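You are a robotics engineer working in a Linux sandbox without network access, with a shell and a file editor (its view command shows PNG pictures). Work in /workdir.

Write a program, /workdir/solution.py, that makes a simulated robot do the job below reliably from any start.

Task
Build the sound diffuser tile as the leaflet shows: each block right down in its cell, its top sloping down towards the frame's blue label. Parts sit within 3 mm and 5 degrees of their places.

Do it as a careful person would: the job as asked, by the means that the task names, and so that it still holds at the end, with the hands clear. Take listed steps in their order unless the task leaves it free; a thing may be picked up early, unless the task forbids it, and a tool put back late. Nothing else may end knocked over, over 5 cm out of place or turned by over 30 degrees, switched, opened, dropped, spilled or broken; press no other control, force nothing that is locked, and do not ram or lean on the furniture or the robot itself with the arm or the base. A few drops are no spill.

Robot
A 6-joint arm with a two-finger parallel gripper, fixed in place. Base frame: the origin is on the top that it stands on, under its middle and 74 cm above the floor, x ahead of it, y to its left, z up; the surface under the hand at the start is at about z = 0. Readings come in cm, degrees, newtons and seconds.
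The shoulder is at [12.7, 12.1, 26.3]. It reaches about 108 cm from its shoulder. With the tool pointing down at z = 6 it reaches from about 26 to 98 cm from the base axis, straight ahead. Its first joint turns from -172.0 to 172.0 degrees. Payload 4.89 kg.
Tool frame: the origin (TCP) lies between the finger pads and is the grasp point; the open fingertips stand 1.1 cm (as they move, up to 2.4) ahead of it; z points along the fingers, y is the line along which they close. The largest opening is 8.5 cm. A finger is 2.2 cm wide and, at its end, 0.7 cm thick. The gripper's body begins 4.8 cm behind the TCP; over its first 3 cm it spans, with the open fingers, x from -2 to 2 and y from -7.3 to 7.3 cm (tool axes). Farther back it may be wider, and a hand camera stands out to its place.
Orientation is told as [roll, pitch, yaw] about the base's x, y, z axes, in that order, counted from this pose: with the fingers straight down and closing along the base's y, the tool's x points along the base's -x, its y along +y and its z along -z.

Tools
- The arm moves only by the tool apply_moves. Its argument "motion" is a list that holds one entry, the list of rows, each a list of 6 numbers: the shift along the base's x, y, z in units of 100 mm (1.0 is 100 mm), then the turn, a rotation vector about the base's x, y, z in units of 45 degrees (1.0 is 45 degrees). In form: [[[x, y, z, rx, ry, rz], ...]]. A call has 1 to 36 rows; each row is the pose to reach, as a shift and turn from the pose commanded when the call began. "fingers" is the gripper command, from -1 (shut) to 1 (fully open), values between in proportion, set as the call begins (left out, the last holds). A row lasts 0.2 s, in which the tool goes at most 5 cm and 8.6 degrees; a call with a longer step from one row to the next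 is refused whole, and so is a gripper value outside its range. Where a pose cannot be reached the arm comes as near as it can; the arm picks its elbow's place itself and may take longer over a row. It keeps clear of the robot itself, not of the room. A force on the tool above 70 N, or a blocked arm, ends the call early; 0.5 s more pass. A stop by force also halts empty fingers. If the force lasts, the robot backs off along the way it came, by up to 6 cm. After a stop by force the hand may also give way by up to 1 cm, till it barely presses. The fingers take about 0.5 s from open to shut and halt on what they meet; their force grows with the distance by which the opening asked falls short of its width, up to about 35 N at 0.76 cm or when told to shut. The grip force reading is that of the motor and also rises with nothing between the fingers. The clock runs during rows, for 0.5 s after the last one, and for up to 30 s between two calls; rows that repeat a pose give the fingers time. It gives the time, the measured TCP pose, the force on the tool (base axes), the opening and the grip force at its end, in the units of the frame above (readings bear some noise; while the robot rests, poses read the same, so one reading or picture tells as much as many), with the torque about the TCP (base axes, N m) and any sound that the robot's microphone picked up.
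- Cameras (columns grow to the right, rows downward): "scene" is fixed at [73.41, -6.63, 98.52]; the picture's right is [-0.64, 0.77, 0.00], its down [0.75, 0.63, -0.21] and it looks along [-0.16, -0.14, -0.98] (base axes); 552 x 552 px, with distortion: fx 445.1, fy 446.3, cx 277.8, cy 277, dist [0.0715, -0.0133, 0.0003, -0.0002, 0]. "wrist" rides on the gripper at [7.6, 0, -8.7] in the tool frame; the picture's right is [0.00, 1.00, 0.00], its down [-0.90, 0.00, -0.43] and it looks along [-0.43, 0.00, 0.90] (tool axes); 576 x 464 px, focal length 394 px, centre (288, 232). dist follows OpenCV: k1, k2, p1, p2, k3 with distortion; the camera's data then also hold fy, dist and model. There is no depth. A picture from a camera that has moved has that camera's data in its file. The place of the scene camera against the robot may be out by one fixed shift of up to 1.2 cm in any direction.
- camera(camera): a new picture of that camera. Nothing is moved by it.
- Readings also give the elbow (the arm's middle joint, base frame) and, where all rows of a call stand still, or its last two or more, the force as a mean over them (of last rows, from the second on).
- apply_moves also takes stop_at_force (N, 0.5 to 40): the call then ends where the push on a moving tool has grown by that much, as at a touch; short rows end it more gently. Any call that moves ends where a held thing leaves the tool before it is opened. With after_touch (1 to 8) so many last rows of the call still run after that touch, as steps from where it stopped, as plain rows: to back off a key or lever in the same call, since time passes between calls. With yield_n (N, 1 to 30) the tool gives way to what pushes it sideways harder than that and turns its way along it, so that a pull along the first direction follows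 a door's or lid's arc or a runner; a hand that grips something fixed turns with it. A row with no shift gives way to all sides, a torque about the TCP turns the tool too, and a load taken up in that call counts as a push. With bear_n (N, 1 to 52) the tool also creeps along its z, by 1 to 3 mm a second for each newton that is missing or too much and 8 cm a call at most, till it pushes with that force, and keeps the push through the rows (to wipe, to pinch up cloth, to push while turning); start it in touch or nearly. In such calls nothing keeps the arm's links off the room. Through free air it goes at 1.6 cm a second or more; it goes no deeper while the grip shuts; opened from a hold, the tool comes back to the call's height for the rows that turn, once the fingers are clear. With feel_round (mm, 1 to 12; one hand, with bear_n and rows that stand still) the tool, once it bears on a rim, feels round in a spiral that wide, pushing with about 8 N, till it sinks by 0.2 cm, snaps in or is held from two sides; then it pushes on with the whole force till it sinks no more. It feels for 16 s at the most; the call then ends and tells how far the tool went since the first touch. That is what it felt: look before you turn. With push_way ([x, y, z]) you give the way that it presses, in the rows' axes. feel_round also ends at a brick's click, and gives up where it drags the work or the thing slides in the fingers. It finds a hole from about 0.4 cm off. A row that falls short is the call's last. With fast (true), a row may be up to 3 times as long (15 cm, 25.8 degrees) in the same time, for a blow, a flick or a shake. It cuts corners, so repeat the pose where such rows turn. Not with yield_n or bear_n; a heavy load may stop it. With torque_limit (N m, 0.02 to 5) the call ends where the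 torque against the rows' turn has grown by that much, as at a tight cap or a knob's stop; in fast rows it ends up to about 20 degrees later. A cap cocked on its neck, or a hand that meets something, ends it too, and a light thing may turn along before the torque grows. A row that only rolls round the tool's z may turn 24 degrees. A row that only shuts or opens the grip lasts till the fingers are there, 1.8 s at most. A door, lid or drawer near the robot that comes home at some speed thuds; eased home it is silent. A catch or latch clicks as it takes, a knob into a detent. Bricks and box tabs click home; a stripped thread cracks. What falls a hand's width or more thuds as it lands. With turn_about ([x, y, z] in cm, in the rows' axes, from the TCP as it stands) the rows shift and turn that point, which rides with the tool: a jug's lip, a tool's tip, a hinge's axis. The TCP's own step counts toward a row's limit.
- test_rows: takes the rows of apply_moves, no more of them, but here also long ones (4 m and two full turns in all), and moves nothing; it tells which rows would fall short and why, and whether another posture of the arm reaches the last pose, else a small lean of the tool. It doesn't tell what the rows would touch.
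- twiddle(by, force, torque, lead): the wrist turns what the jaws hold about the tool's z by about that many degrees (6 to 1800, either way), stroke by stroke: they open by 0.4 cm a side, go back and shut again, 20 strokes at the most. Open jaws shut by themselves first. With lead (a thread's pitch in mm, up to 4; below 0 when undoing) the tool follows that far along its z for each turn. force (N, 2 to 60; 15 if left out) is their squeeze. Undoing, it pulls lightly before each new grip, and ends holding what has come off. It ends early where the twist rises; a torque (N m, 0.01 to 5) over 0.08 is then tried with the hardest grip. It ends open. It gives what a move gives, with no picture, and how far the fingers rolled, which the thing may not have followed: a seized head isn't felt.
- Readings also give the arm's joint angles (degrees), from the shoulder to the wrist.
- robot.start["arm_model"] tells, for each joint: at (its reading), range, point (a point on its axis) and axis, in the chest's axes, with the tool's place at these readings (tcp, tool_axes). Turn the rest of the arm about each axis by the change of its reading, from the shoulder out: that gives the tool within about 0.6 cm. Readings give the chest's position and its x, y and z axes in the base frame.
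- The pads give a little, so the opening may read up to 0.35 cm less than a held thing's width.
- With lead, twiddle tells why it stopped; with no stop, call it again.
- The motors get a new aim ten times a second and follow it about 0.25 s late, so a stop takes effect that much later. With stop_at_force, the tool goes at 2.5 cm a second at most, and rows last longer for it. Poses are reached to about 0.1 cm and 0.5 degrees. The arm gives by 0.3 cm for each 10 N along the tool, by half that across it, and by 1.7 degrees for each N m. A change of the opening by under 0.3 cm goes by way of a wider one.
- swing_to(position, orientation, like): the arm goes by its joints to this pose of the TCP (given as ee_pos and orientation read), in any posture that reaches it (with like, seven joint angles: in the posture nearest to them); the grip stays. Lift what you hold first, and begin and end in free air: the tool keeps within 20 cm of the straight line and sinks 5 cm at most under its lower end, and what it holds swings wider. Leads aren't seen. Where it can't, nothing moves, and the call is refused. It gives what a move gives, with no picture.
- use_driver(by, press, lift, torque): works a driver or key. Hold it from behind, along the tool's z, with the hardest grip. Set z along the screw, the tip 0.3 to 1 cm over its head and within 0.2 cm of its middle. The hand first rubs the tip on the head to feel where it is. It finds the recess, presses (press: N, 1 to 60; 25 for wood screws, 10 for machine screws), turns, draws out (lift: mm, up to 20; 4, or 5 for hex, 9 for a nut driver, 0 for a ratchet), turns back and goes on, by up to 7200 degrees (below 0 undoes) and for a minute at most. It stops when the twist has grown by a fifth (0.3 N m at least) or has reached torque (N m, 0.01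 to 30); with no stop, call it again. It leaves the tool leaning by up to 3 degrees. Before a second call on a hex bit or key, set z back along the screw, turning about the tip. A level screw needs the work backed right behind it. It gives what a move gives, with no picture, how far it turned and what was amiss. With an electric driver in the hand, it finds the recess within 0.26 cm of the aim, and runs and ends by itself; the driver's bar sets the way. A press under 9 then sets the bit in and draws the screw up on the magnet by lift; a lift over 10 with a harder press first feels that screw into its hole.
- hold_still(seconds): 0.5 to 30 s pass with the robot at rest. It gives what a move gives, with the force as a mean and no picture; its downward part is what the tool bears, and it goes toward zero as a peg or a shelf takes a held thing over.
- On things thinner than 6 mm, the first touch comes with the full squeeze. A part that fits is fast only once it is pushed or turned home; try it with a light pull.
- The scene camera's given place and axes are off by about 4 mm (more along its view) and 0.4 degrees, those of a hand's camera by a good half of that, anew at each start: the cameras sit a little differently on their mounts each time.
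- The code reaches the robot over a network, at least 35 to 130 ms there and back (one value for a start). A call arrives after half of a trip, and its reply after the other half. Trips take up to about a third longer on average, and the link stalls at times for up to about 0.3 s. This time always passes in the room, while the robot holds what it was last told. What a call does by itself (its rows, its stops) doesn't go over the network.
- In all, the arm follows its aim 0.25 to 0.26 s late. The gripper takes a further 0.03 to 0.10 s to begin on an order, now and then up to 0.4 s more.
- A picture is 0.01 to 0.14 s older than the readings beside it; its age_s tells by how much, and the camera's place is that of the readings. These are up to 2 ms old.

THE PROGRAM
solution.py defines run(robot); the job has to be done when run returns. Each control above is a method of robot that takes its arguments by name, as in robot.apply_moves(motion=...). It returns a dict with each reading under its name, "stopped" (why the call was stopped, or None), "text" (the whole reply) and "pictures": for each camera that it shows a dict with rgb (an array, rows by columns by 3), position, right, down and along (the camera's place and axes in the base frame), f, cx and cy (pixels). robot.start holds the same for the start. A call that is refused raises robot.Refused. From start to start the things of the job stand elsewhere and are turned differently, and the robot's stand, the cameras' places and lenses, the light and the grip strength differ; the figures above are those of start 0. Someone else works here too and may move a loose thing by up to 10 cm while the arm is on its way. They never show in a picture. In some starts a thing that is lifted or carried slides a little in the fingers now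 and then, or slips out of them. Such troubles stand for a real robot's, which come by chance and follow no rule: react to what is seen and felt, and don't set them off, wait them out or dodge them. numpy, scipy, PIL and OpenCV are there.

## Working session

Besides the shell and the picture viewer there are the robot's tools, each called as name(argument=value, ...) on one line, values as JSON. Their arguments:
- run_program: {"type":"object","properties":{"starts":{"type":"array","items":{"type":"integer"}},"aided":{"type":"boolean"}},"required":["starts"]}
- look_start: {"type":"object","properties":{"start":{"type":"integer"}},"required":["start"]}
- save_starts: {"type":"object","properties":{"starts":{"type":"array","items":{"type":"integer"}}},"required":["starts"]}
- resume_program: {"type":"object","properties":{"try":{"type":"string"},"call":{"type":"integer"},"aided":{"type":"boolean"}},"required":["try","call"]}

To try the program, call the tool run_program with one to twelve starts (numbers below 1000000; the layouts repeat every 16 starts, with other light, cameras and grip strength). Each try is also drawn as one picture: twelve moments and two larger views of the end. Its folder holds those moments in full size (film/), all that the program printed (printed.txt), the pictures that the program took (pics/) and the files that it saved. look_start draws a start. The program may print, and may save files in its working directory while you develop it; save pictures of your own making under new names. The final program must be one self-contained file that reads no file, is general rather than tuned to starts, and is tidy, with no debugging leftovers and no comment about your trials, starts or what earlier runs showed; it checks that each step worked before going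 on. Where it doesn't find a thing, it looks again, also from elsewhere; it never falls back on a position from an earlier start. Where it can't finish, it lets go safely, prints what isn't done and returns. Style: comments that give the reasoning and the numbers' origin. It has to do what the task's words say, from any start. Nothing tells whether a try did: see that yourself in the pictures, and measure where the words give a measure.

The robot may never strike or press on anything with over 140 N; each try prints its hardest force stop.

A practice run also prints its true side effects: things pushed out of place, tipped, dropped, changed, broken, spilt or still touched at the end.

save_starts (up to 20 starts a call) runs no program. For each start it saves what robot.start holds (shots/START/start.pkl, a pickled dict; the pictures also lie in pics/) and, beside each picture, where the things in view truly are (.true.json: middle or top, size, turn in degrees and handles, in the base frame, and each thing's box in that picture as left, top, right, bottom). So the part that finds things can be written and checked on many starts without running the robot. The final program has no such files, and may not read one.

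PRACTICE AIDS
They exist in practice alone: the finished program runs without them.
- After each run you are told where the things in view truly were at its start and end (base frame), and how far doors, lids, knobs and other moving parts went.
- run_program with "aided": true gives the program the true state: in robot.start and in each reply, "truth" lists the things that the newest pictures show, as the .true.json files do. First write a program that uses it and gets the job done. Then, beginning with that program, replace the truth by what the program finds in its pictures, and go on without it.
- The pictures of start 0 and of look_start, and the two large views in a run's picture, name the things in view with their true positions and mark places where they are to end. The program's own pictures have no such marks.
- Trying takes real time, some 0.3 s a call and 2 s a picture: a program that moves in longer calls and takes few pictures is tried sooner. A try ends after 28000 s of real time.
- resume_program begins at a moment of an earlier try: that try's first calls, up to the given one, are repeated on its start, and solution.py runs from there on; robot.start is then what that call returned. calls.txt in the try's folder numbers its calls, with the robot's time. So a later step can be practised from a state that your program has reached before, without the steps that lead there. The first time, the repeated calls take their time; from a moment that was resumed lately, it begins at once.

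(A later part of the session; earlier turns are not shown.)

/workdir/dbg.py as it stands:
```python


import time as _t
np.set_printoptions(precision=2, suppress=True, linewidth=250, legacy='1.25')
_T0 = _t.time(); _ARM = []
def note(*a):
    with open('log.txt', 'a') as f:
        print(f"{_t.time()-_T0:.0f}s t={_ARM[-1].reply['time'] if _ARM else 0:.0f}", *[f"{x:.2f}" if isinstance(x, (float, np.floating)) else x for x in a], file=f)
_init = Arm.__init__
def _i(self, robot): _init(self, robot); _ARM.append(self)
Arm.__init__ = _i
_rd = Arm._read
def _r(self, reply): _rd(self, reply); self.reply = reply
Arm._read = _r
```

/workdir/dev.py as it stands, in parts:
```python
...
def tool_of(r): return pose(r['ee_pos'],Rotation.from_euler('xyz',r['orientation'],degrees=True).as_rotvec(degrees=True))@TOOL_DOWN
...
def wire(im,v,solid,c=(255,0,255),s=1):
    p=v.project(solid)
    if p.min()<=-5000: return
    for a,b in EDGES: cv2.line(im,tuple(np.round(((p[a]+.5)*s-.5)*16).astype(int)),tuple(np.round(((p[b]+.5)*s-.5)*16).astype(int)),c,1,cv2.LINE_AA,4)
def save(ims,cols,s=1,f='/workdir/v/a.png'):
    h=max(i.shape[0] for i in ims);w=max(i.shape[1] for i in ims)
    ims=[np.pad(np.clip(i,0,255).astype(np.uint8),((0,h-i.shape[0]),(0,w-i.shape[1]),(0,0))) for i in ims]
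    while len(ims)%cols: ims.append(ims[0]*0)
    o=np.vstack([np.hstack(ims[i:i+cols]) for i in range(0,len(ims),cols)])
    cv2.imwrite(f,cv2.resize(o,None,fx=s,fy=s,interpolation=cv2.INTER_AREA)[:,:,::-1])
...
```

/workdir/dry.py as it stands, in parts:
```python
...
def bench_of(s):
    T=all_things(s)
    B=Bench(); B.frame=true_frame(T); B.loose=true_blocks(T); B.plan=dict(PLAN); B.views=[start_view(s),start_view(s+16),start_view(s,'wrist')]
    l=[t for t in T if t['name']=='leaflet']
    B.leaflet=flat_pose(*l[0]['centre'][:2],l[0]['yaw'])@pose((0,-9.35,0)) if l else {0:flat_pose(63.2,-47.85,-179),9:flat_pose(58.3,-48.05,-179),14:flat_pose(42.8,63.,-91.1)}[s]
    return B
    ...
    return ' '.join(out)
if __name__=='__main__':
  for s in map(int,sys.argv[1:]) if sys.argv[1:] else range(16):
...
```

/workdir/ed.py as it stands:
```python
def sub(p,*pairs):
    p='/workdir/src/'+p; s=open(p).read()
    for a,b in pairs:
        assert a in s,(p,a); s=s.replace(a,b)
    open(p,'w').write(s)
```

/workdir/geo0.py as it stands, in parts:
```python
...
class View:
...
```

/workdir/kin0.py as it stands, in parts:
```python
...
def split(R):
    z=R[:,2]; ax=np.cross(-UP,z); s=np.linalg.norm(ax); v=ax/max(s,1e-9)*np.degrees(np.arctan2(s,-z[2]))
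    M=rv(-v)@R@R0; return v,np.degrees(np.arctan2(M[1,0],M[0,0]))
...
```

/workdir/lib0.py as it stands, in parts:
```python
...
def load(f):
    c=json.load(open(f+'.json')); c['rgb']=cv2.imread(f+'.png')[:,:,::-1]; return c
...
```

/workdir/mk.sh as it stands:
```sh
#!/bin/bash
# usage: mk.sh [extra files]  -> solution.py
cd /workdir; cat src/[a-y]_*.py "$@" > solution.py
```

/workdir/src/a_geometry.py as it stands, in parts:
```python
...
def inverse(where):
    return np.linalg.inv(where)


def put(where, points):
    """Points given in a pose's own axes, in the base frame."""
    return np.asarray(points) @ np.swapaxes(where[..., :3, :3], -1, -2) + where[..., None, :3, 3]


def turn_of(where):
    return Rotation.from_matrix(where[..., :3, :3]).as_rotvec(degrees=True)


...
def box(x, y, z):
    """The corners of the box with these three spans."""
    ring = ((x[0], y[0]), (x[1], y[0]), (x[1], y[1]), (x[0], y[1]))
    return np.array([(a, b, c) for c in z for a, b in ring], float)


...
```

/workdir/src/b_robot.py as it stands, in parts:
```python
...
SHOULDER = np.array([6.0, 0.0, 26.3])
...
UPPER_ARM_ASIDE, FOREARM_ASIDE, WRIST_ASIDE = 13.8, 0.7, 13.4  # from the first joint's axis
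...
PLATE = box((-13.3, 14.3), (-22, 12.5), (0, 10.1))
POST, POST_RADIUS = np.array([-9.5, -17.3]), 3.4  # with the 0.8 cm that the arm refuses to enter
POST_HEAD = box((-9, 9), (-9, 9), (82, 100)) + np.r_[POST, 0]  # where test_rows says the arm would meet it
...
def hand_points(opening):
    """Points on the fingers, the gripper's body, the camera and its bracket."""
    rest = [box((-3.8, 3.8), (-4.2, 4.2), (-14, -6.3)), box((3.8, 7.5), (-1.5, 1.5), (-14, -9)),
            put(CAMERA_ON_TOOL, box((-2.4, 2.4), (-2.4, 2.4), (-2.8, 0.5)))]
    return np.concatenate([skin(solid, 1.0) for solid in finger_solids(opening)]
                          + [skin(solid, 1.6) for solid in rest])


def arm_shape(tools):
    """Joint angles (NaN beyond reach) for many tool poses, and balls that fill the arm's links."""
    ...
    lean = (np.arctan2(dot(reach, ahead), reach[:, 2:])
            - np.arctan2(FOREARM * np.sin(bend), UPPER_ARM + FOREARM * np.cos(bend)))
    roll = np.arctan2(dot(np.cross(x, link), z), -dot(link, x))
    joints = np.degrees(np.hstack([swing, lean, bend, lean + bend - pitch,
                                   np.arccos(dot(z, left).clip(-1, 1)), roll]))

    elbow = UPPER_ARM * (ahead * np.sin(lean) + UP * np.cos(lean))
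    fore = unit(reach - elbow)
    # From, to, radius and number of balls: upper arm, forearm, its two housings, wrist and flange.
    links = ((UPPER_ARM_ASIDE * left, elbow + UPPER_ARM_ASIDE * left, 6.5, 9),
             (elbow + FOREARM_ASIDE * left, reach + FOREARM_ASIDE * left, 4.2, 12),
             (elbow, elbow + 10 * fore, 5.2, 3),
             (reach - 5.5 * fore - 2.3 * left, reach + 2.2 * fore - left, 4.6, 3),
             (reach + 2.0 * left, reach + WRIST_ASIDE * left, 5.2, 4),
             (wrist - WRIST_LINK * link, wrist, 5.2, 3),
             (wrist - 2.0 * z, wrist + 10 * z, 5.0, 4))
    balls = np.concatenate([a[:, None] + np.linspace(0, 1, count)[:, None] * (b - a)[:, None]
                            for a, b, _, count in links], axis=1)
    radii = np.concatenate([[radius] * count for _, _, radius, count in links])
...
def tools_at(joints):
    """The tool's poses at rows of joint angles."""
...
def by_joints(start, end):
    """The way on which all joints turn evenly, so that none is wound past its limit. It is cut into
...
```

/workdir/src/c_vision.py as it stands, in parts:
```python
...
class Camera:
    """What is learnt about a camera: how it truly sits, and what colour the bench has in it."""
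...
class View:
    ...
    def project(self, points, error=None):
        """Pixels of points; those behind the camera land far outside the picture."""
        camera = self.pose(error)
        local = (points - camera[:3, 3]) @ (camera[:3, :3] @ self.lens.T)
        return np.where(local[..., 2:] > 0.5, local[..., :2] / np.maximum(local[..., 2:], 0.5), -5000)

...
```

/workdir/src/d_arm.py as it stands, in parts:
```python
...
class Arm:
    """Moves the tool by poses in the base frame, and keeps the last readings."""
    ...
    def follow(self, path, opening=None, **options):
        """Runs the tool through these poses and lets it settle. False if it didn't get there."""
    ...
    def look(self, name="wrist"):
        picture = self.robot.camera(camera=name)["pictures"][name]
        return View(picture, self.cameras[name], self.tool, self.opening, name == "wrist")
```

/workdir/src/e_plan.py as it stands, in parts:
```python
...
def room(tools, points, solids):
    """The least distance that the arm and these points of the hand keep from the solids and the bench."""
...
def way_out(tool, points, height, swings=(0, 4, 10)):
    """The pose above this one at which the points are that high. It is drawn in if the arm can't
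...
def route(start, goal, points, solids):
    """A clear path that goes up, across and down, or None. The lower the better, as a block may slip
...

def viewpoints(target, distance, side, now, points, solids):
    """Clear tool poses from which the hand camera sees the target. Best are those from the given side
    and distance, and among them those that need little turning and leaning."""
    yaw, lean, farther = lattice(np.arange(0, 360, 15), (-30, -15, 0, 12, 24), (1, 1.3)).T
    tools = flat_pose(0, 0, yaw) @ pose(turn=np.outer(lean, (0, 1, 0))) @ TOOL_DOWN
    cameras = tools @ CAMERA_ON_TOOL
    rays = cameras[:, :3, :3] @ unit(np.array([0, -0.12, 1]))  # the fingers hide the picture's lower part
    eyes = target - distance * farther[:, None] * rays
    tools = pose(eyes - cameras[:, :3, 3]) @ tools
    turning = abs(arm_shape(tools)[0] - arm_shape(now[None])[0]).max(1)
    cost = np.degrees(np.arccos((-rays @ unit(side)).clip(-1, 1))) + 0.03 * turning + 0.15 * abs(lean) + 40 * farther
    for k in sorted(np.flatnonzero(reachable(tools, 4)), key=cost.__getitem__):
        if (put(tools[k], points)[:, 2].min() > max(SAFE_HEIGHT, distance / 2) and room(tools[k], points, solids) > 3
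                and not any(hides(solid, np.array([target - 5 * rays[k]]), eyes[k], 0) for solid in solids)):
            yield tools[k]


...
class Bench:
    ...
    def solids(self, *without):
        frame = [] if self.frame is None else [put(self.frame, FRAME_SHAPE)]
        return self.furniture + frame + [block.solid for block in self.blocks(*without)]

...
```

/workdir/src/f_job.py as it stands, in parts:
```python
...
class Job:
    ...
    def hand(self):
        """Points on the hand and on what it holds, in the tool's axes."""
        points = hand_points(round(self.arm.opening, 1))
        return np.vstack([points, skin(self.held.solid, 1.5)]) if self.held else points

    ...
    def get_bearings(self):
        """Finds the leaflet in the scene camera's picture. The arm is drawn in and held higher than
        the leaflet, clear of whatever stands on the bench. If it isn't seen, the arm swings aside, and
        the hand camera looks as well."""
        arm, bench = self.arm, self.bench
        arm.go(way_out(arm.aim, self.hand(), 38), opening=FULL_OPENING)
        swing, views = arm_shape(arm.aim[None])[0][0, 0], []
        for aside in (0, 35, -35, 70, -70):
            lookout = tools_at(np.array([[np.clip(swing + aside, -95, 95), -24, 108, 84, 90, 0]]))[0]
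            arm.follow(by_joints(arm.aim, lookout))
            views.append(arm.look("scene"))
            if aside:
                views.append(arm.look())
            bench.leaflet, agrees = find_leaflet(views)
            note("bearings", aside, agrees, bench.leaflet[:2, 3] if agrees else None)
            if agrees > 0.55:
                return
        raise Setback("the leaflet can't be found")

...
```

resume_program(try="032_start110", call=2)

```text
start 110: the program ran to its end; ended at 6 s after 8 calls; force stops 0; side effects: none; picture: runs/033_start110/film.png
truly, at the start (base frame, cm): diffuser frame middle [23.0, 63.2, 1.3], turned -89.0 degrees; short diffuser block middle [13.4, 83.3, 2.3], turned -18.0 degrees; short diffuser block middle [7.6, 37.7, 2.3], turned -114.0 degrees; medium diffuser block middle [15.4, 47.8, 3.5], turned 97.0 degrees; medium diffuser block middle [24.2, 89.5, 3.5], turned 139.0 degrees; medium diffuser block middle [34.1, 47.6, 3.5], turned 168.0 degrees; tall diffuser block middle [27.2, 80.3, 4.8], turned -13.0 degrees; tall diffuser block middle [26.6, 36.4, 4.8], turned 152.0 degrees; tall diffuser block middle [38.5, 86.8, 4.8], turned 165.0 degrees; tallest diffuser block middle [37.3, 35.1, 6.0], turned -150.0 degrees; tallest diffuser block middle [33.6, 95.3, 6.0], turned -132.0 degrees
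truly, at the end (base frame, cm): diffuser frame middle [23.0, 63.2, 1.3], turned -89.0 degrees; short diffuser block middle [13.4, 83.3, 2.3], turned -18.0 degrees; short diffuser block middle [7.6, 37.7, 2.3], turned -114.0 degrees; medium diffuser block middle [15.4, 47.8, 3.5], turned 97.0 degrees; medium diffuser block middle [24.2, 89.5, 3.5], turned 139.0 degrees; medium diffuser block middle [34.1, 47.6, 3.5], turned 168.0 degrees; tall diffuser block middle [27.2, 80.3, 4.8], turned -13.0 degrees; tall diffuser block middle [26.6, 36.4, 4.8], turned 152.0 degrees; tall diffuser block middle [38.5, 86.8, 4.8], turned 165.0 degrees; tallest diffuser block middle [37.3, 35.1, 6.0], turned -150.0 degrees; tallest diffuser block middle [33.6, 95.3, 6.0], turned -132.0 degrees
time: 4.8
ee_pos: [-3.84, 33.05, 45.02]
orientation: [0.1, -0.2, 83.6]
contact_force: [0.4, -0.5, -0.1]
ft_torque: [-0.02, -0.01, -0.05]
gripper_width: 8.51
grasp_force: 0.2
joint angles: [83.6, -24.0, 0.0, 108.0, 84.2, 89.9, 0.0]
elbow: [3.47, -17.06, 65.0]
joints allow a turn about the tool's z of: [170.0, -170.0]
chest position: [-0.01, 0.01, 26.31]
chest axes: [[1.0, 0.0, 0.0], [0.0, 1.0, 0.0], [0.0, 0.0, 1.0]]
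[83.6, -24.0, 0.0, 108.0, 84.2, 89.9, 0.0] [3.47, -17.06, 65.0] [[ 83.64 -24.04 108.08  84.24  89.9    0.04]]
False [79.8, -24.0, 0.0, 108.0, 84.2, 89.9, 0.1]
-24 108 would fall short: row 1, 2, 3, 4, 5, 6, 7, 8, 9, 10, 11, 12, 13, 14, 15, 16, 17, 18, 19 (row 1: the arm would meet the robot's body; short by 31.8 cm and 55.0 degrees; another posture of the arm reaches the last pose)
-24 90 would fall short: row 1, 2, 3, 4, 5, 6, 7, 8, 9, 10, 11, 12, 13, 14, 15, 16, 17, 18, 19 (row 1: the arm would meet the robot's body; short by 31.7 cm and 55.0 degrees; another posture of the arm reaches the last pose)
-24 120 would fall short: row 1, 2, 3, 4, 5, 6, 7, 8, 9, 10, 11, 12, 13, 14, 15, 16, 17, 18, 19 (row 1: the arm would meet the robot's body; short by 32.8 cm and 55.0 degrees; another posture of the arm reaches the last pose)
-35 108 would fall short: row 1, 2, 3, 4, 5, 6, 7, 8, 9, 10, 11, 12, 13, 14, 15, 16, 17, 18, 19 (row 1: the arm would meet the robot's body; short by 26.0 cm and 55.0 degrees; another posture of the arm reaches the last pose)
-15 100 would fall short: row 1, 2, 3, 4, 5, 6, 7, 8, 9, 10, 11, 12, 13, 14, 15, 16, 17, 18 (row 1: the arm would meet the robot's body; short by 36.9 cm and 55.0 degrees; another posture of the arm reaches the last pose)
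-10 100 would fall short: row 1, 2, 3, 4, 5, 6, 7, 8, 9, 10, 11, 12, 13, 14, 15, 16, 17, 18 (row 1: the arm would meet the robot's body; short by 40.1 cm and 55.0 degrees; another posture of the arm reaches the last pose)
```

```bash
cd /workdir; cat dev.py | head -60; ls shots | tr '\n' ' '; ls shots/14 shots/14/pics
```

```text
import glob,pickle,json,time,sys
import numpy as np
np.set_printoptions(precision=2,suppress=True,linewidth=200)
for f in sorted(glob.glob('/workdir/src/[a-y]_*.py')): exec(compile(open(f).read(),f,'exec'))
KN={'short':'yellow','medium':'teal','tall':'white','tallest':'red'}
def tool_of(r): return pose(r['ee_pos'],Rotation.from_euler('xyz',r['orientation'],degrees=True).as_rotvec(degrees=True))@TOOL_DOWN
COL={'yellow':(255,230,0),'teal':(0,220,220),'white':(255,255,255),'red':(255,0,0),'blue':(0,0,255),'dark':(150,0,150),'wood':(70,50,20)}
def classes(v):
    o=sum(v.colour[k][...,None]*np.array(c) for k,c in COL.items())+(1-v.open)[...,None]*np.array([0,90,0])
    return np.clip(o,0,255).astype(np.uint8)
def wire(im,v,solid,c=(255,0,255),s=1):
    p=v.project(solid)
    if p.min()<=-5000: return
    for a,b in EDGES: cv2.line(im,tuple(np.round(((p[a]+.5)*s-.5)*16).astype(int)),tuple(np.round(((p[b]+.5)*s-.5)*16).astype(int)),c,1,cv2.LINE_AA,4)
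def save(ims,cols,s=1,f='/workdir/v/a.png'):
    h=max(i.shape[0] for i in ims);w=max(i.shape[1] for i in ims)
    ims=[np.pad(np.clip(i,0,255).astype(np.uint8),((0,h-i.shape[0]),(0,w-i.shape[1]),(0,0))) for i in ims]
    while len(ims)%cols: ims.append(ims[0]*0)
    o=np.vstack([np.hstack(ims[i:i+cols]) for i in range(0,len(ims),cols)])
    cv2.imwrite(f,cv2.resize(o,None,fx=s,fy=s,interpolation=cv2.INTER_AREA)[:,:,::-1])
def things(s):
    T={}
    for c in ('scene','wrist'):
        for t in json.load(open(f'/workdir/shots/{s}/pics/000_{c}.true.json'))['things']: T[(t['name'],tuple(t['centre']))]=t
    return list(T.values())
def true_frame(T):
    f=[t for t in T if t['name']=='diffuser frame']
    return flat_pose(f[0]['centre'][0],f[0]['centre'][1],f[0]['yaw']) if f else None
def true_blocks(T): return [Block(KN[t['name'].split()[0]],flat_pose(t['centre'][0],t['centre'][1],t['yaw'])) for t in T if t['name'].endswith('diffuser block')]
def tones(v):
    logs=np.log(v.image+4); tone=np.dstack([logs[...,0]-logs[...,1],logs[...,1]-logs[...,2],logs[...,1]])
    return (tone-v.camera.wood).astype(np.float32)
def start_view(s,c='scene'):
    d=pickle.load(open(f'/workdir/shots/{s}/start.pkl','rb')); return View(d['pictures'][c],Camera(.9),tool_of(d),8.5,c=='wrist')
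def log_views(s):
    L=pickle.load(open(f'/workdir/runs/004_start{s}/log.pkl','rb')); cams={'scene':Camera(.9),'wrist':Camera(.3)}; V=[]; T={}
    for r in L[1:]:
        n=list(r['pictures'])[0]; v=View(r['pictures'][n],cams[n],tool_of(r['arm']),8.5,n=='wrist'); v.tag=r['tag']; V.append(v)
        for t in r['truth']: T[(t['name'],tuple(t['centre']))]=t
    return V,list(T.values())
def pic_view(png,cam,opening=8.5,tool=None):
    d=json.load(open(png[:-4]+'.json')); d['rgb']=cv2.imread(png)[:,:,::-1]
    return View(d,cam,tool,opening,'wrist' in png)
def note(*a): pass
PLAN={c:{'w':'white','y':'yellow','r':'red','t':'teal'}[k] for c,k in zip(CELLS,'wyrt-rtwtyw-') if k!='-'}
import re
def all_things(s): return list({(t['name'],tuple(np.round(t['centre'],0))):t for t in things(s%16)+things(s%16+16)}.values())
def run_cam(run):
    l=[l for l in open(f'/workdir/runs/{run}/log.txt') if ' cameras ' in l][0]; a,b=re.findall(r'\[([^\]]*)\]',l)
    w,s=Camera(.3),Camera(.9); w.error=np.array(a.split(),float); s.error=np.array(b.split(),float); return w,s
def run_views(run,name='wrist'):
    cam=run_cam(run)[name!='wrist']
    for f in sorted(glob.glob(f'/workdir/runs/{run}/pics/*_{name}.png')):
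        v=pic_view(f,cam,6.5); v.tag=f.split('/')[-1][:3]; yield v
def surveys(run,most=99):
    """groups of survey views (wrist+scene) of a run"""
    w,s=run_cam(run); out=[]; cur=[]; last=None
    fs=sorted(glob.glob(f'/workdir/runs/{run}/pics/*.png'))
    for f in fs[3:]:
        if 'wrist' in f:
0 1 10 1000 1001 1002 1003 1004 1005 1006 1007 1008 1009 1010 1011 1012 1013 1014 1015 1016 1017 1018 1019 1020 1021 1022 1023 1024 1025 1026 1027 1028 1029 1030 1031 1032 1033 1034 1035 1036 1037 1038 1039 1040 1041 1042 1043 1044 1045 1046 1047 1048 1049 1050 1051 1052 1053 1054 1055 1056 1057 1058 1059 11 12 13 14 15 16 17 18 19 2 20 21 22 23 24 25 26 27 28 29 3 30 31 4 5 6 7 8 9 shots/14:
pics
start.pkl

shots/14/pics:
000_scene.json
000_scene.png
000_scene.true.json
000_wrist.json
000_wrist.png
000_wrist.true.json
```

```bash
cd /workdir; cat > t49.py <<'E'
exec(open('dev.py').read())
import os
out=[];L={}
for s in sorted(map(int,os.listdir('shots'))):
    d=pickle.load(open(f'shots/{s}/start.pkl','rb')); p=d['pictures']['scene']
    v=View(p,Camera(.9),tool_of(d),8.5,False)
    q=v.project(np.array([[-9.5,-17.3,10.],[-9.5,17.3,10],[0,0,10]]))
    ins=((q>10)&(q<542)).all(1)
    if ins.sum()>=2: L.setdefault(s%16,[]).append((s,ins.sum()))
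print(L)
E
python t49.py
```

```text
{0: [(0, np.int64(2)), (1040, np.int64(2))], 5: [(5, np.int64(2)), (21, np.int64(2))], 7: [(7, np.int64(3))], 9: [(9, np.int64(3)), (25, np.int64(3)), (1001, np.int64(2)), (1017, np.int64(2)), (1049, np.int64(2))], 10: [(10, np.int64(2)), (1002, np.int64(2)), (1018, np.int64(2)), (1034, np.int64(2)), (1050, np.int64(2))], 12: [(12, np.int64(2)), (1004, np.int64(2)), (1020, np.int64(2)), (1036, np.int64(2))], 13: [(13, np.int64(2)), (1021, np.int64(2)), (1037, np.int64(3))], 14: [(14, np.int64(3)), (1022, np.int64(3)), (1038, np.int64(3)), (1054, np.int64(3))], 15: [(15, np.int64(2)), (31, np.int64(2))], 4: [(20, np.int64(2))], 2: [(1010, np.int64(2)), (1058, np.int64(2))], 1: [(1025, np.int64(2))], 6: [(1046, np.int64(2))], 8: [(1048, np.int64(2))], 3: [(1059, np.int64(3))]}
```

```bash
cd /workdir; cat > t50.py <<'E'
exec(open('dev.py').read())
ims=[]
for s in map(int,sys.argv[1:]):
    d=pickle.load(open(f'shots/{s}/start.pkl','rb')); p=d['pictures']['scene']
    v=View(p,Camera(.9),tool_of(d),8.5,False)
    im=np.ascontiguousarray((255*(np.array(p['rgb'])/255)**.6).astype(np.uint8))
    wire(im,v,PLATE); wire(im,v,box((-2.6,2.6),(-2.6,2.6),(10,50))+np.r_[POST,0],(0,255,0))
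    cv2.putText(im,str(s),(5,20),0,.7,(255,0,0),2); ims.append(im)
save(ims,3,1)
E
python t50.py 14 1022 1038 1054 9 1059
```

```text
(no output)
```

View /workdir/v/a.png

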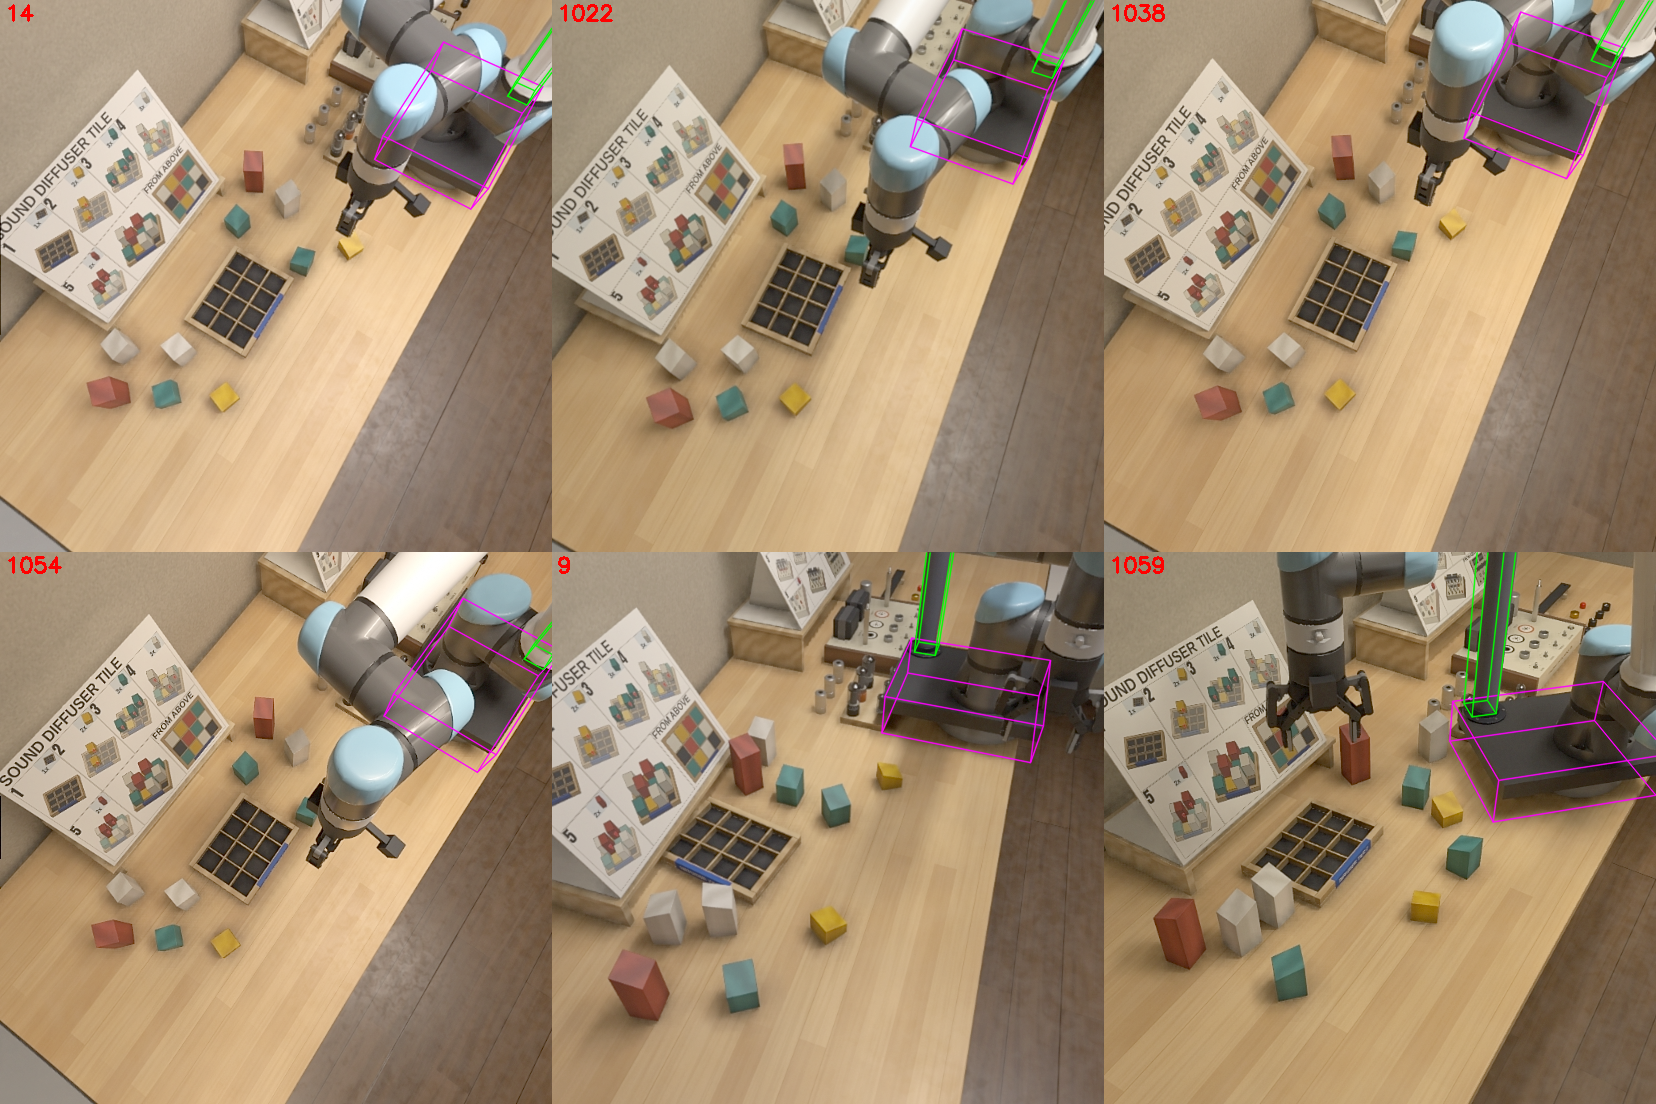

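```bash
cd /workdir; cat > probe3.py <<'E'

def run(robot):
    import re
    arm=Arm(robot)
    print(arm.reply['joint angles'], arm.reply['elbow'], arm_shape(arm.aim[None])[0])
    def at(*j): return tools_at(np.array([j],float))[0]
    for s in (110,100,95,90,86,83,80,75,70,65,60,55,50,45,40,30):
        print(arm.follow(by_joints(arm.aim,at(s,5,90,95,90,0))),end=' ')
        leans=np.arange(3,-60,-2.)
        J=np.array([[s,l,95-l*.5,95+l*.5,90,0] for l in leans],float)
        T=tools_at(J)
        rows=np.hstack([(T-arm.aim)[:,:3,3]/10,turn_of(T@inverse(arm.aim))/45])
        try: r=robot.test_rows(motion=[rows.tolist()])
        except Exception as e: print(s,'refused',e); continue
        m=re.search(r'row (\d+)',r['text'])
        gap=[(np.linalg.norm(b[:,:2]-POST,axis=1)-POST_RADIUS-arm_shape(T)[2]).min() for b in arm_shape(T)[1]]
        mine=next((l for l,g in zip(leans,gap) if g<0),None)
        print(s,'real',leans[int(m.group(1))-1] if m else None,'mine',mine,r['text'][-130:].replace('\n',' '))
    arm.follow(by_joints(arm.aim,at(-20,-10,100,90,90,0)))
    arm.look('scene')
E
./mk.sh dbg.py probe3.py
```

```text
(no output)
```

resume_program(try="032_start110", call=1)

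```text
start 110: the program ran to its end; ended at 28 s after 34 calls; force stops 0; side effects: none; picture: runs/034_start110/film.png
truly, at the start (base frame, cm): diffuser frame middle [23.0, 63.2, 1.3], turned -89.0 degrees; short diffuser block middle [13.4, 83.3, 2.3], turned -18.0 degrees; short diffuser block middle [7.6, 37.7, 2.3], turned -114.0 degrees; medium diffuser block middle [15.4, 47.8, 3.5], turned 97.0 degrees; medium diffuser block middle [24.2, 89.5, 3.5], turned 139.0 degrees; medium diffuser block middle [34.1, 47.6, 3.5], turned 168.0 degrees; tall diffuser block middle [27.2, 80.3, 4.8], turned -13.0 degrees; tall diffuser block middle [26.6, 36.4, 4.8], turned 152.0 degrees; tall diffuser block middle [38.5, 86.8, 4.8], turned 165.0 degrees; tallest diffuser block middle [37.3, 35.1, 6.0], turned -150.0 degrees; tallest diffuser block middle [33.6, 95.3, 6.0], turned -132.0 degrees
truly, at the end (base frame, cm): diffuser frame middle [23.0, 63.2, 1.3], turned -89.0 degrees; short diffuser block middle [13.4, 83.3, 2.3], turned -18.0 degrees; short diffuser block middle [7.6, 37.7, 2.3], turned -114.0 degrees; medium diffuser block middle [15.4, 47.8, 3.5], turned 97.0 degrees; medium diffuser block middle [24.2, 89.5, 3.5], turned 139.0 degrees; medium diffuser block middle [34.1, 47.6, 3.5], turned 168.0 degrees; tall diffuser block middle [27.2, 80.3, 4.8], turned -13.0 degrees; tall diffuser block middle [26.6, 36.4, 4.8], turned 152.0 degrees; tall diffuser block middle [38.5, 86.8, 4.8], turned 165.0 degrees; tallest diffuser block middle [37.3, 35.1, 6.0], turned -150.0 degrees; tallest diffuser block middle [33.6, 95.3, 6.0], turned -132.0 degrees; leaflet middle [52.6, -21.0, 24.3], turned -90.0 degrees; valve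 shield middle [32.5, 1.7, 2.7], turned 90.0 degrees
[83.4, 10.2, 0.0, 86.7, 96.9, 90.0, 83.4] [6.11, 7.16, 67.81] [[83.44 10.17 86.71 96.88 90.   83.44]]
True 110 real None mine -5.0 every row is in reach
True 100 real None mine -9.0 every row is in reach
True 95 real None mine -9.0 every row is in reach
True 90 real None mine -11.0 every row is in reach
True 86 real None mine -13.0 every row is in reach
True 83 real None mine -13.0 every row is in reach
True 80 real -25.0 mine -15.0 5 (row 15: the arm would meet the robot's body; short by 1.1 cm and 0.0 degrees; another posture of the arm reaches the last pose)
True 75 real -19.0 mine -17.0 2 (row 12: the arm would meet the robot's body; short by 0.6 cm and 0.0 degrees; another posture of the arm reaches the last pose)
True 70 real -17.0 mine -19.0 2 (row 11: the arm would meet the robot's body; short by 0.4 cm and 0.0 degrees; another posture of the arm reaches the last pose)
True 65 real -17.0 mine -23.0 2 (row 11: the arm would meet the robot's body; short by 0.9 cm and 0.0 degrees; another posture of the arm reaches the last pose)
True 60 real -17.0 mine -23.0 2 (row 11: the arm would meet the robot's body; short by 0.9 cm and 0.0 degrees; another posture of the arm reaches the last pose)
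True 55 real -17.0 mine -21.0 2 (row 11: the arm would meet the robot's body; short by 0.9 cm and 0.0 degrees; another posture of the arm reaches the last pose)
True 50 real -17.0 mine -21.0 2 (row 11: the arm would meet the robot's body; short by 0.6 cm and 0.0 degrees; another posture of the arm reaches the last pose)
True 45 real -19.0 mine -21.0 2 (row 12: the arm would meet the robot's body; short by 1.4 cm and 0.0 degrees; another posture of the arm reaches the last pose)
True 40 real -21.0 mine -21.0 2 (row 13: the arm would meet the robot's body; short by 1.8 cm and 0.0 degrees; another posture of the arm reaches the last pose)
True 30 real -31.0 mine -25.0 2 (row 18: the arm would meet the robot's body; short by 0.8 cm and 0.0 degrees; another posture of the arm reaches the last pose)
```

View /workdir/runs/034_start110/film.png

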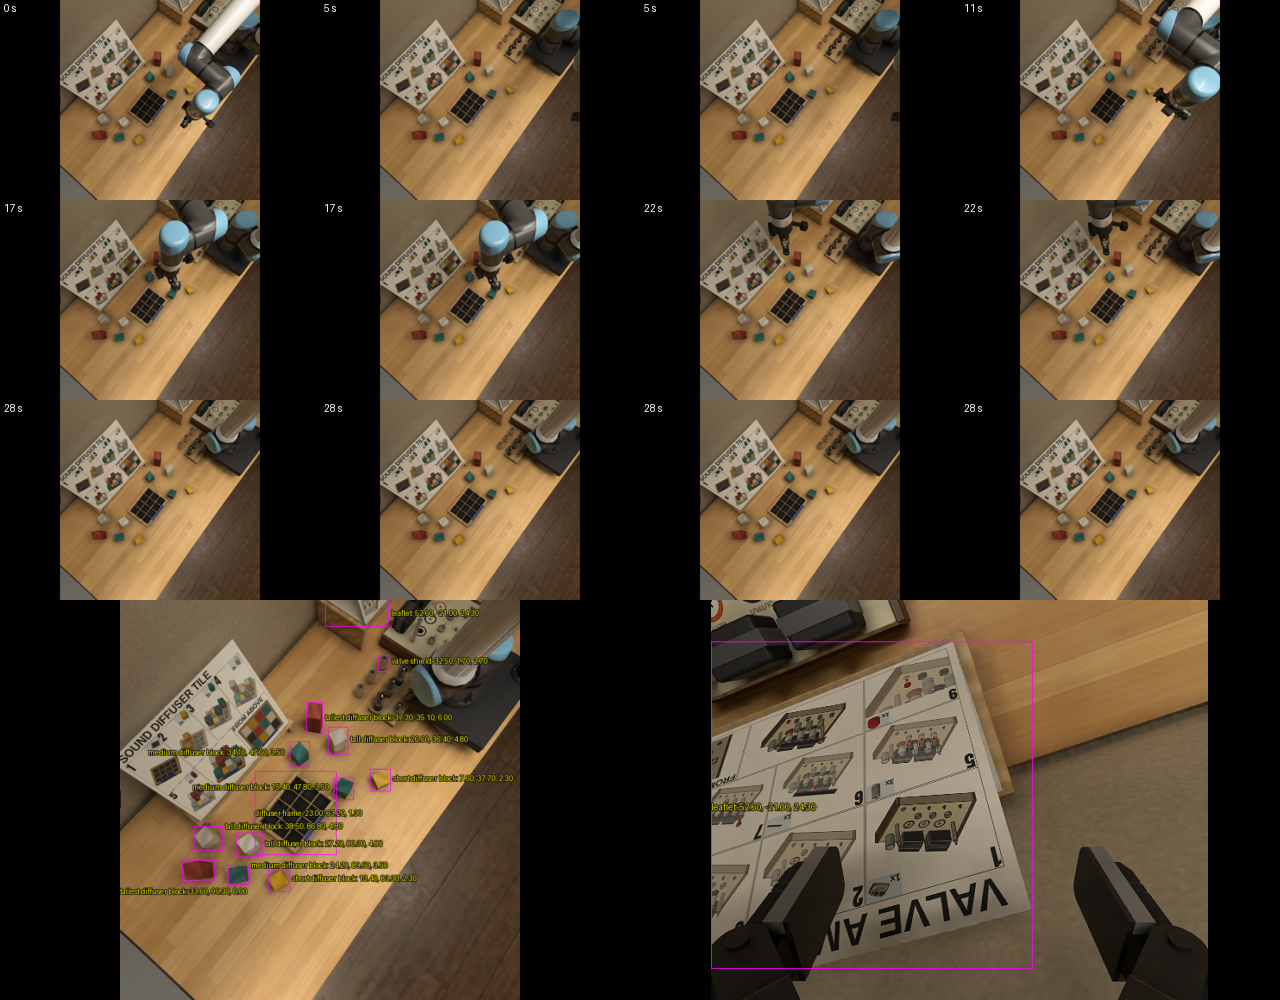

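```bash
cd /workdir; cp -r src src_v4; cat > e1.py <<'E'
from ed import sub
sub('b_robot.py',
("""    # From, to, radius and number of balls: upper arm, forearm, its two housings, wrist and flange.
    links = ((UPPER_ARM_ASIDE * left, elbow + UPPER_ARM_ASIDE * left, 6.5, 9),
""","""    # From, to, radius and number of balls: upper arm, elbow, forearm, its two housings, wrist and flange.
    links = ((UPPER_ARM_ASIDE * left, elbow + UPPER_ARM_ASIDE * left, 6.5, 9),
             (elbow + 2.5 * left, elbow + 7 * left, 7.7, 2),
"""))
sub('e_plan.py',
("""def viewpoints(target""",'''def way_to_lookout(start, swing, points):
    """A path to where the hand is 45 cm high, above the leaflet, with the first joint at that angle, or
    None. The arm is drawn in as far as the post behind its elbow allows."""
    margin = min(2.0, room(start, points, [POST_HEAD]) - 0.3)
    for lean in (-24, -18, -12, -6, 0):
        path = by_joints(start, tools_at(np.array([[swing, lean, 84 - lean, 84, 90, 0]]))[0])
        if room(path, points, [POST_HEAD]) > margin and room(path[-1], points, [POST_HEAD]) > 2.0:
            return path
    return None


def viewpoints(target'''))
sub('f_job.py',
("""            lookout = tools_at(np.array([[np.clip(swing + aside, -95, 95), -24, 108, 84, 90, 0]]))[0]
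            arm.follow(by_joints(arm.aim, lookout))
""","""            path = way_to_lookout(arm.aim, np.clip(swing + aside, -95, 95), self.hand())
            if path is not None:
                arm.follow(path)
"""))
E
python e1.py; cat > t51.py <<'E'
exec(open('dry.py').read().split("if __name__")[0])
import os
pts=hand_points(8.5)
# model against the measured limits
for s,real in ((30,-30),(40,-19.5),(45,-17.7),(50,-16.3),(55,-16),(60,-16),(65,-16),(70,-16.5),(75,-18.4),(80,-24)):
    leans=np.arange(3,-40,-.5); T=tools_at(np.array([[s,l,95-l*.5,95+l*.5,90,0] for l in leans]))
    print((s,real,next(float(l) for l,t in zip(leans,T) if room(t,pts,[])<0)),end=' ')
print()
for L in range(16):
    B=bench_of(L); B.frame=None; B.loose=[]
    wall=inverse(B.leaflet)@np.r_[SHOULDER,1]
    out=[]
    for sw0 in (-110,-80,-50,-20,10,25,40,55,70,85,100):
        now=tools_at(np.array([[sw0,5,92,97,90,sw0]]))[0]
        res=''
        for aside in (0,35,-35,70,-70):
            p=way_to_lookout(now,np.clip(sw0+aside,-95,95),pts)
            if p is None: res+='N'; continue
            now=p[-1]
            target=put(B.leaflet,[(0,-19,3)])[0]
            ok=any(route(now,o,pts,B.solids()) is not None for o in itertools.islice(viewpoints(target,52,B.leaflet[:3,:3]@(0,-.3,1),now,pts,B.solids()),16))
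            res+=('43210'[int(round((arm_shape(now[None])[0][0,1]+24)/6))] if ok else 'X') if room(now,pts,B.solids())>0 else 'W'
        out.append(res)
    print(L,'wall',round(19-wall[1]),*out,flush=True)
E
time python t51.py
```

```text
(30, -30, -23.5) (40, -19.5, -19.0) (45, -17.7, -17.5) (50, -16.3, -17.0) (55, -16, -16.5) (60, -16, -16.5) (65, -16, -15.5) (70, -16.5, -14.5) (75, -18.4, -14.0) (80, -24, -14.0) 
0 wall 68 44444 44444 44444 44424 42414 31404 21404 21304 10204 10203 00202
1 wall 68 44444 44444 44444 44424 42414 31404 21404 21304 10204 10203 00202
2 wall 68 44444 44444 44444 44424 42414 31404 21404 21304 10204 10203 00202
3 wall 66 44444 44444 44444 44424 42414 31404 21404 21304 10204 10203 00202
4 wall 59 44444 44444 44444 44424 42414 31404 21404 21304 10204 10203 00202
5 wall 67 44444 44444 44444 44424 42414 31404 21404 21304 10204 10203 00202
6 wall 66 44444 44444 44444 44424 42414 31404 21404 21304 10204 10203 00202
7 wall 65 44444 44444 44444 44424 42414 31404 21404 21304 10204 10203 00202
8 wall 69 44444 44444 44444 44424 42414 31404 21404 21304 10204 10203 00202
9 wall 68 44444 44444 44444 44424 42414 31404 21404 21304 10204 10203 00202
10 wall 65 44444 44444 44444 44424 42414 31404 21404 21304 10204 10203 00202
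11 wall 67 44444 44444 44444 44424 42414 31404 21404 21304 10204 10203 00202
12 wall 67 44444 44444 44444 44424 42414 31404 21404 21304 10204 10203 00202
13 wall 69 44444 44444 44444 44424 42414 31404 21404 21304 10204 10203 00202
14 wall 55 44444 44444 44444 44424 42414 31404 21404 21304 10204 10203 00202
15 wall 68 44444 44444 44444 44424 42414 31404 21404 21304 10204 10203 00202
real	0m41.482s
user	0m41.157s
sys	0m0.363s
```

```bash
cd /workdir; cat > t52.py <<'E'
exec(open('dry.py').read().split("if __name__")[0])
import os
pts=hand_points(8.5); R=np.random.default_rng(0); bad=0;n=0
for L in range(16):
    B=bench_of(L); B.frame=None; B.loose=[]
    for k in range(25):
        sw=R.uniform(40,110) if L==14 else R.uniform(-115,30)
        lean=R.uniform(-16,36); now=tools_at(np.array([[sw,lean,R.uniform(100,122)-lean,0,90,sw]])*(1,1,1,1,1,1))[0]
        j=np.array([[sw,lean,0,0,90,sw]]); j[0,2]=R.uniform(100,122)-lean; j[0,3]=j[0,1]+j[0,2]; now=tools_at(j)[0]
        if room(now,pts,B.solids())<-1.5: continue
        n+=1
        now=way_out(now,pts,38)
        p=way_to_lookout(now,np.clip(sw,-95,95),pts)
        if p is not None: now=p[-1]
        target=put(B.leaflet,[(0,-19,3)])[0]
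        ok=any(route(now,o,pts,B.solids()) is not None for o in itertools.islice(viewpoints(target,52,B.leaflet[:3,:3]@(0,-.3,1),now,pts,B.solids()),16))
        if p is None or not ok or room(p,pts,B.solids())<0: bad+=1; print(L,j.round(),p is None,ok,room(p,pts,B.solids()) if p is not None else '')
print(n,bad)
E
time python t52.py & time python dry.py; wait
```

```text
0 10 y y t t#20 t w#20 w/15 w r r 10 1.7s
1 10 y y t t t w w w r R>#20/30 r 10 1.9s
2 10 y y t t/15 t w w w r r 10 1.4s
3 10 y Y>/15 y t/15 t t w w W>#100/60 w r R>/45 r 10 5.9s
4 10 PULL(0.9,16) y y t t t w w#20 w r r 10 1.7s
5 10 PULL(3.4,8) y Y> y t t t w w#20 w r r/15 10 3.8s
14 [[108.  -2. 119. 117.  90. 108.]] False True -0.6407443542654772
14 [[ 89. -10. 125. 114.  90.  89.]] False True -2.633102709514357
328 2
6 10 PULL(0.9,8) y y t t/15 t w/15 w/15 w r R>/45 r 10 2.2s
7 10 PULL(1.4,16) y y t t t w w#20/15 w r r/15 10 1.6s
8 10 PULL(0.9,0) y y t t t w#20 w w#20 r r 10 1.5s
9 10 PULL(4.4,16) y Y>/15 y t#20 t t w w w r r/15 10 5.2s
10 10 y y t t t w w w#20 r r 10 1.3s
11 9 y y t t t w w 7 1.2s
12 10 y y t t t w w w r r#20/15 10 1.4s
13 10 y Y>/15 y t t t w w w r r#20/15 10 3.4s
14 10 y y t t t#20/15 w w W>#100/15 w r R>#20/30 r 10 3.2s
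15 10 y Y>#20 y t/15 t t w w/15 w r r 10 4.0s
real	0m17.153s
user	0m16.610s
sys	0m0.236s

real	0m42.119s
user	0m58.383s
sys	0m0.487s
```

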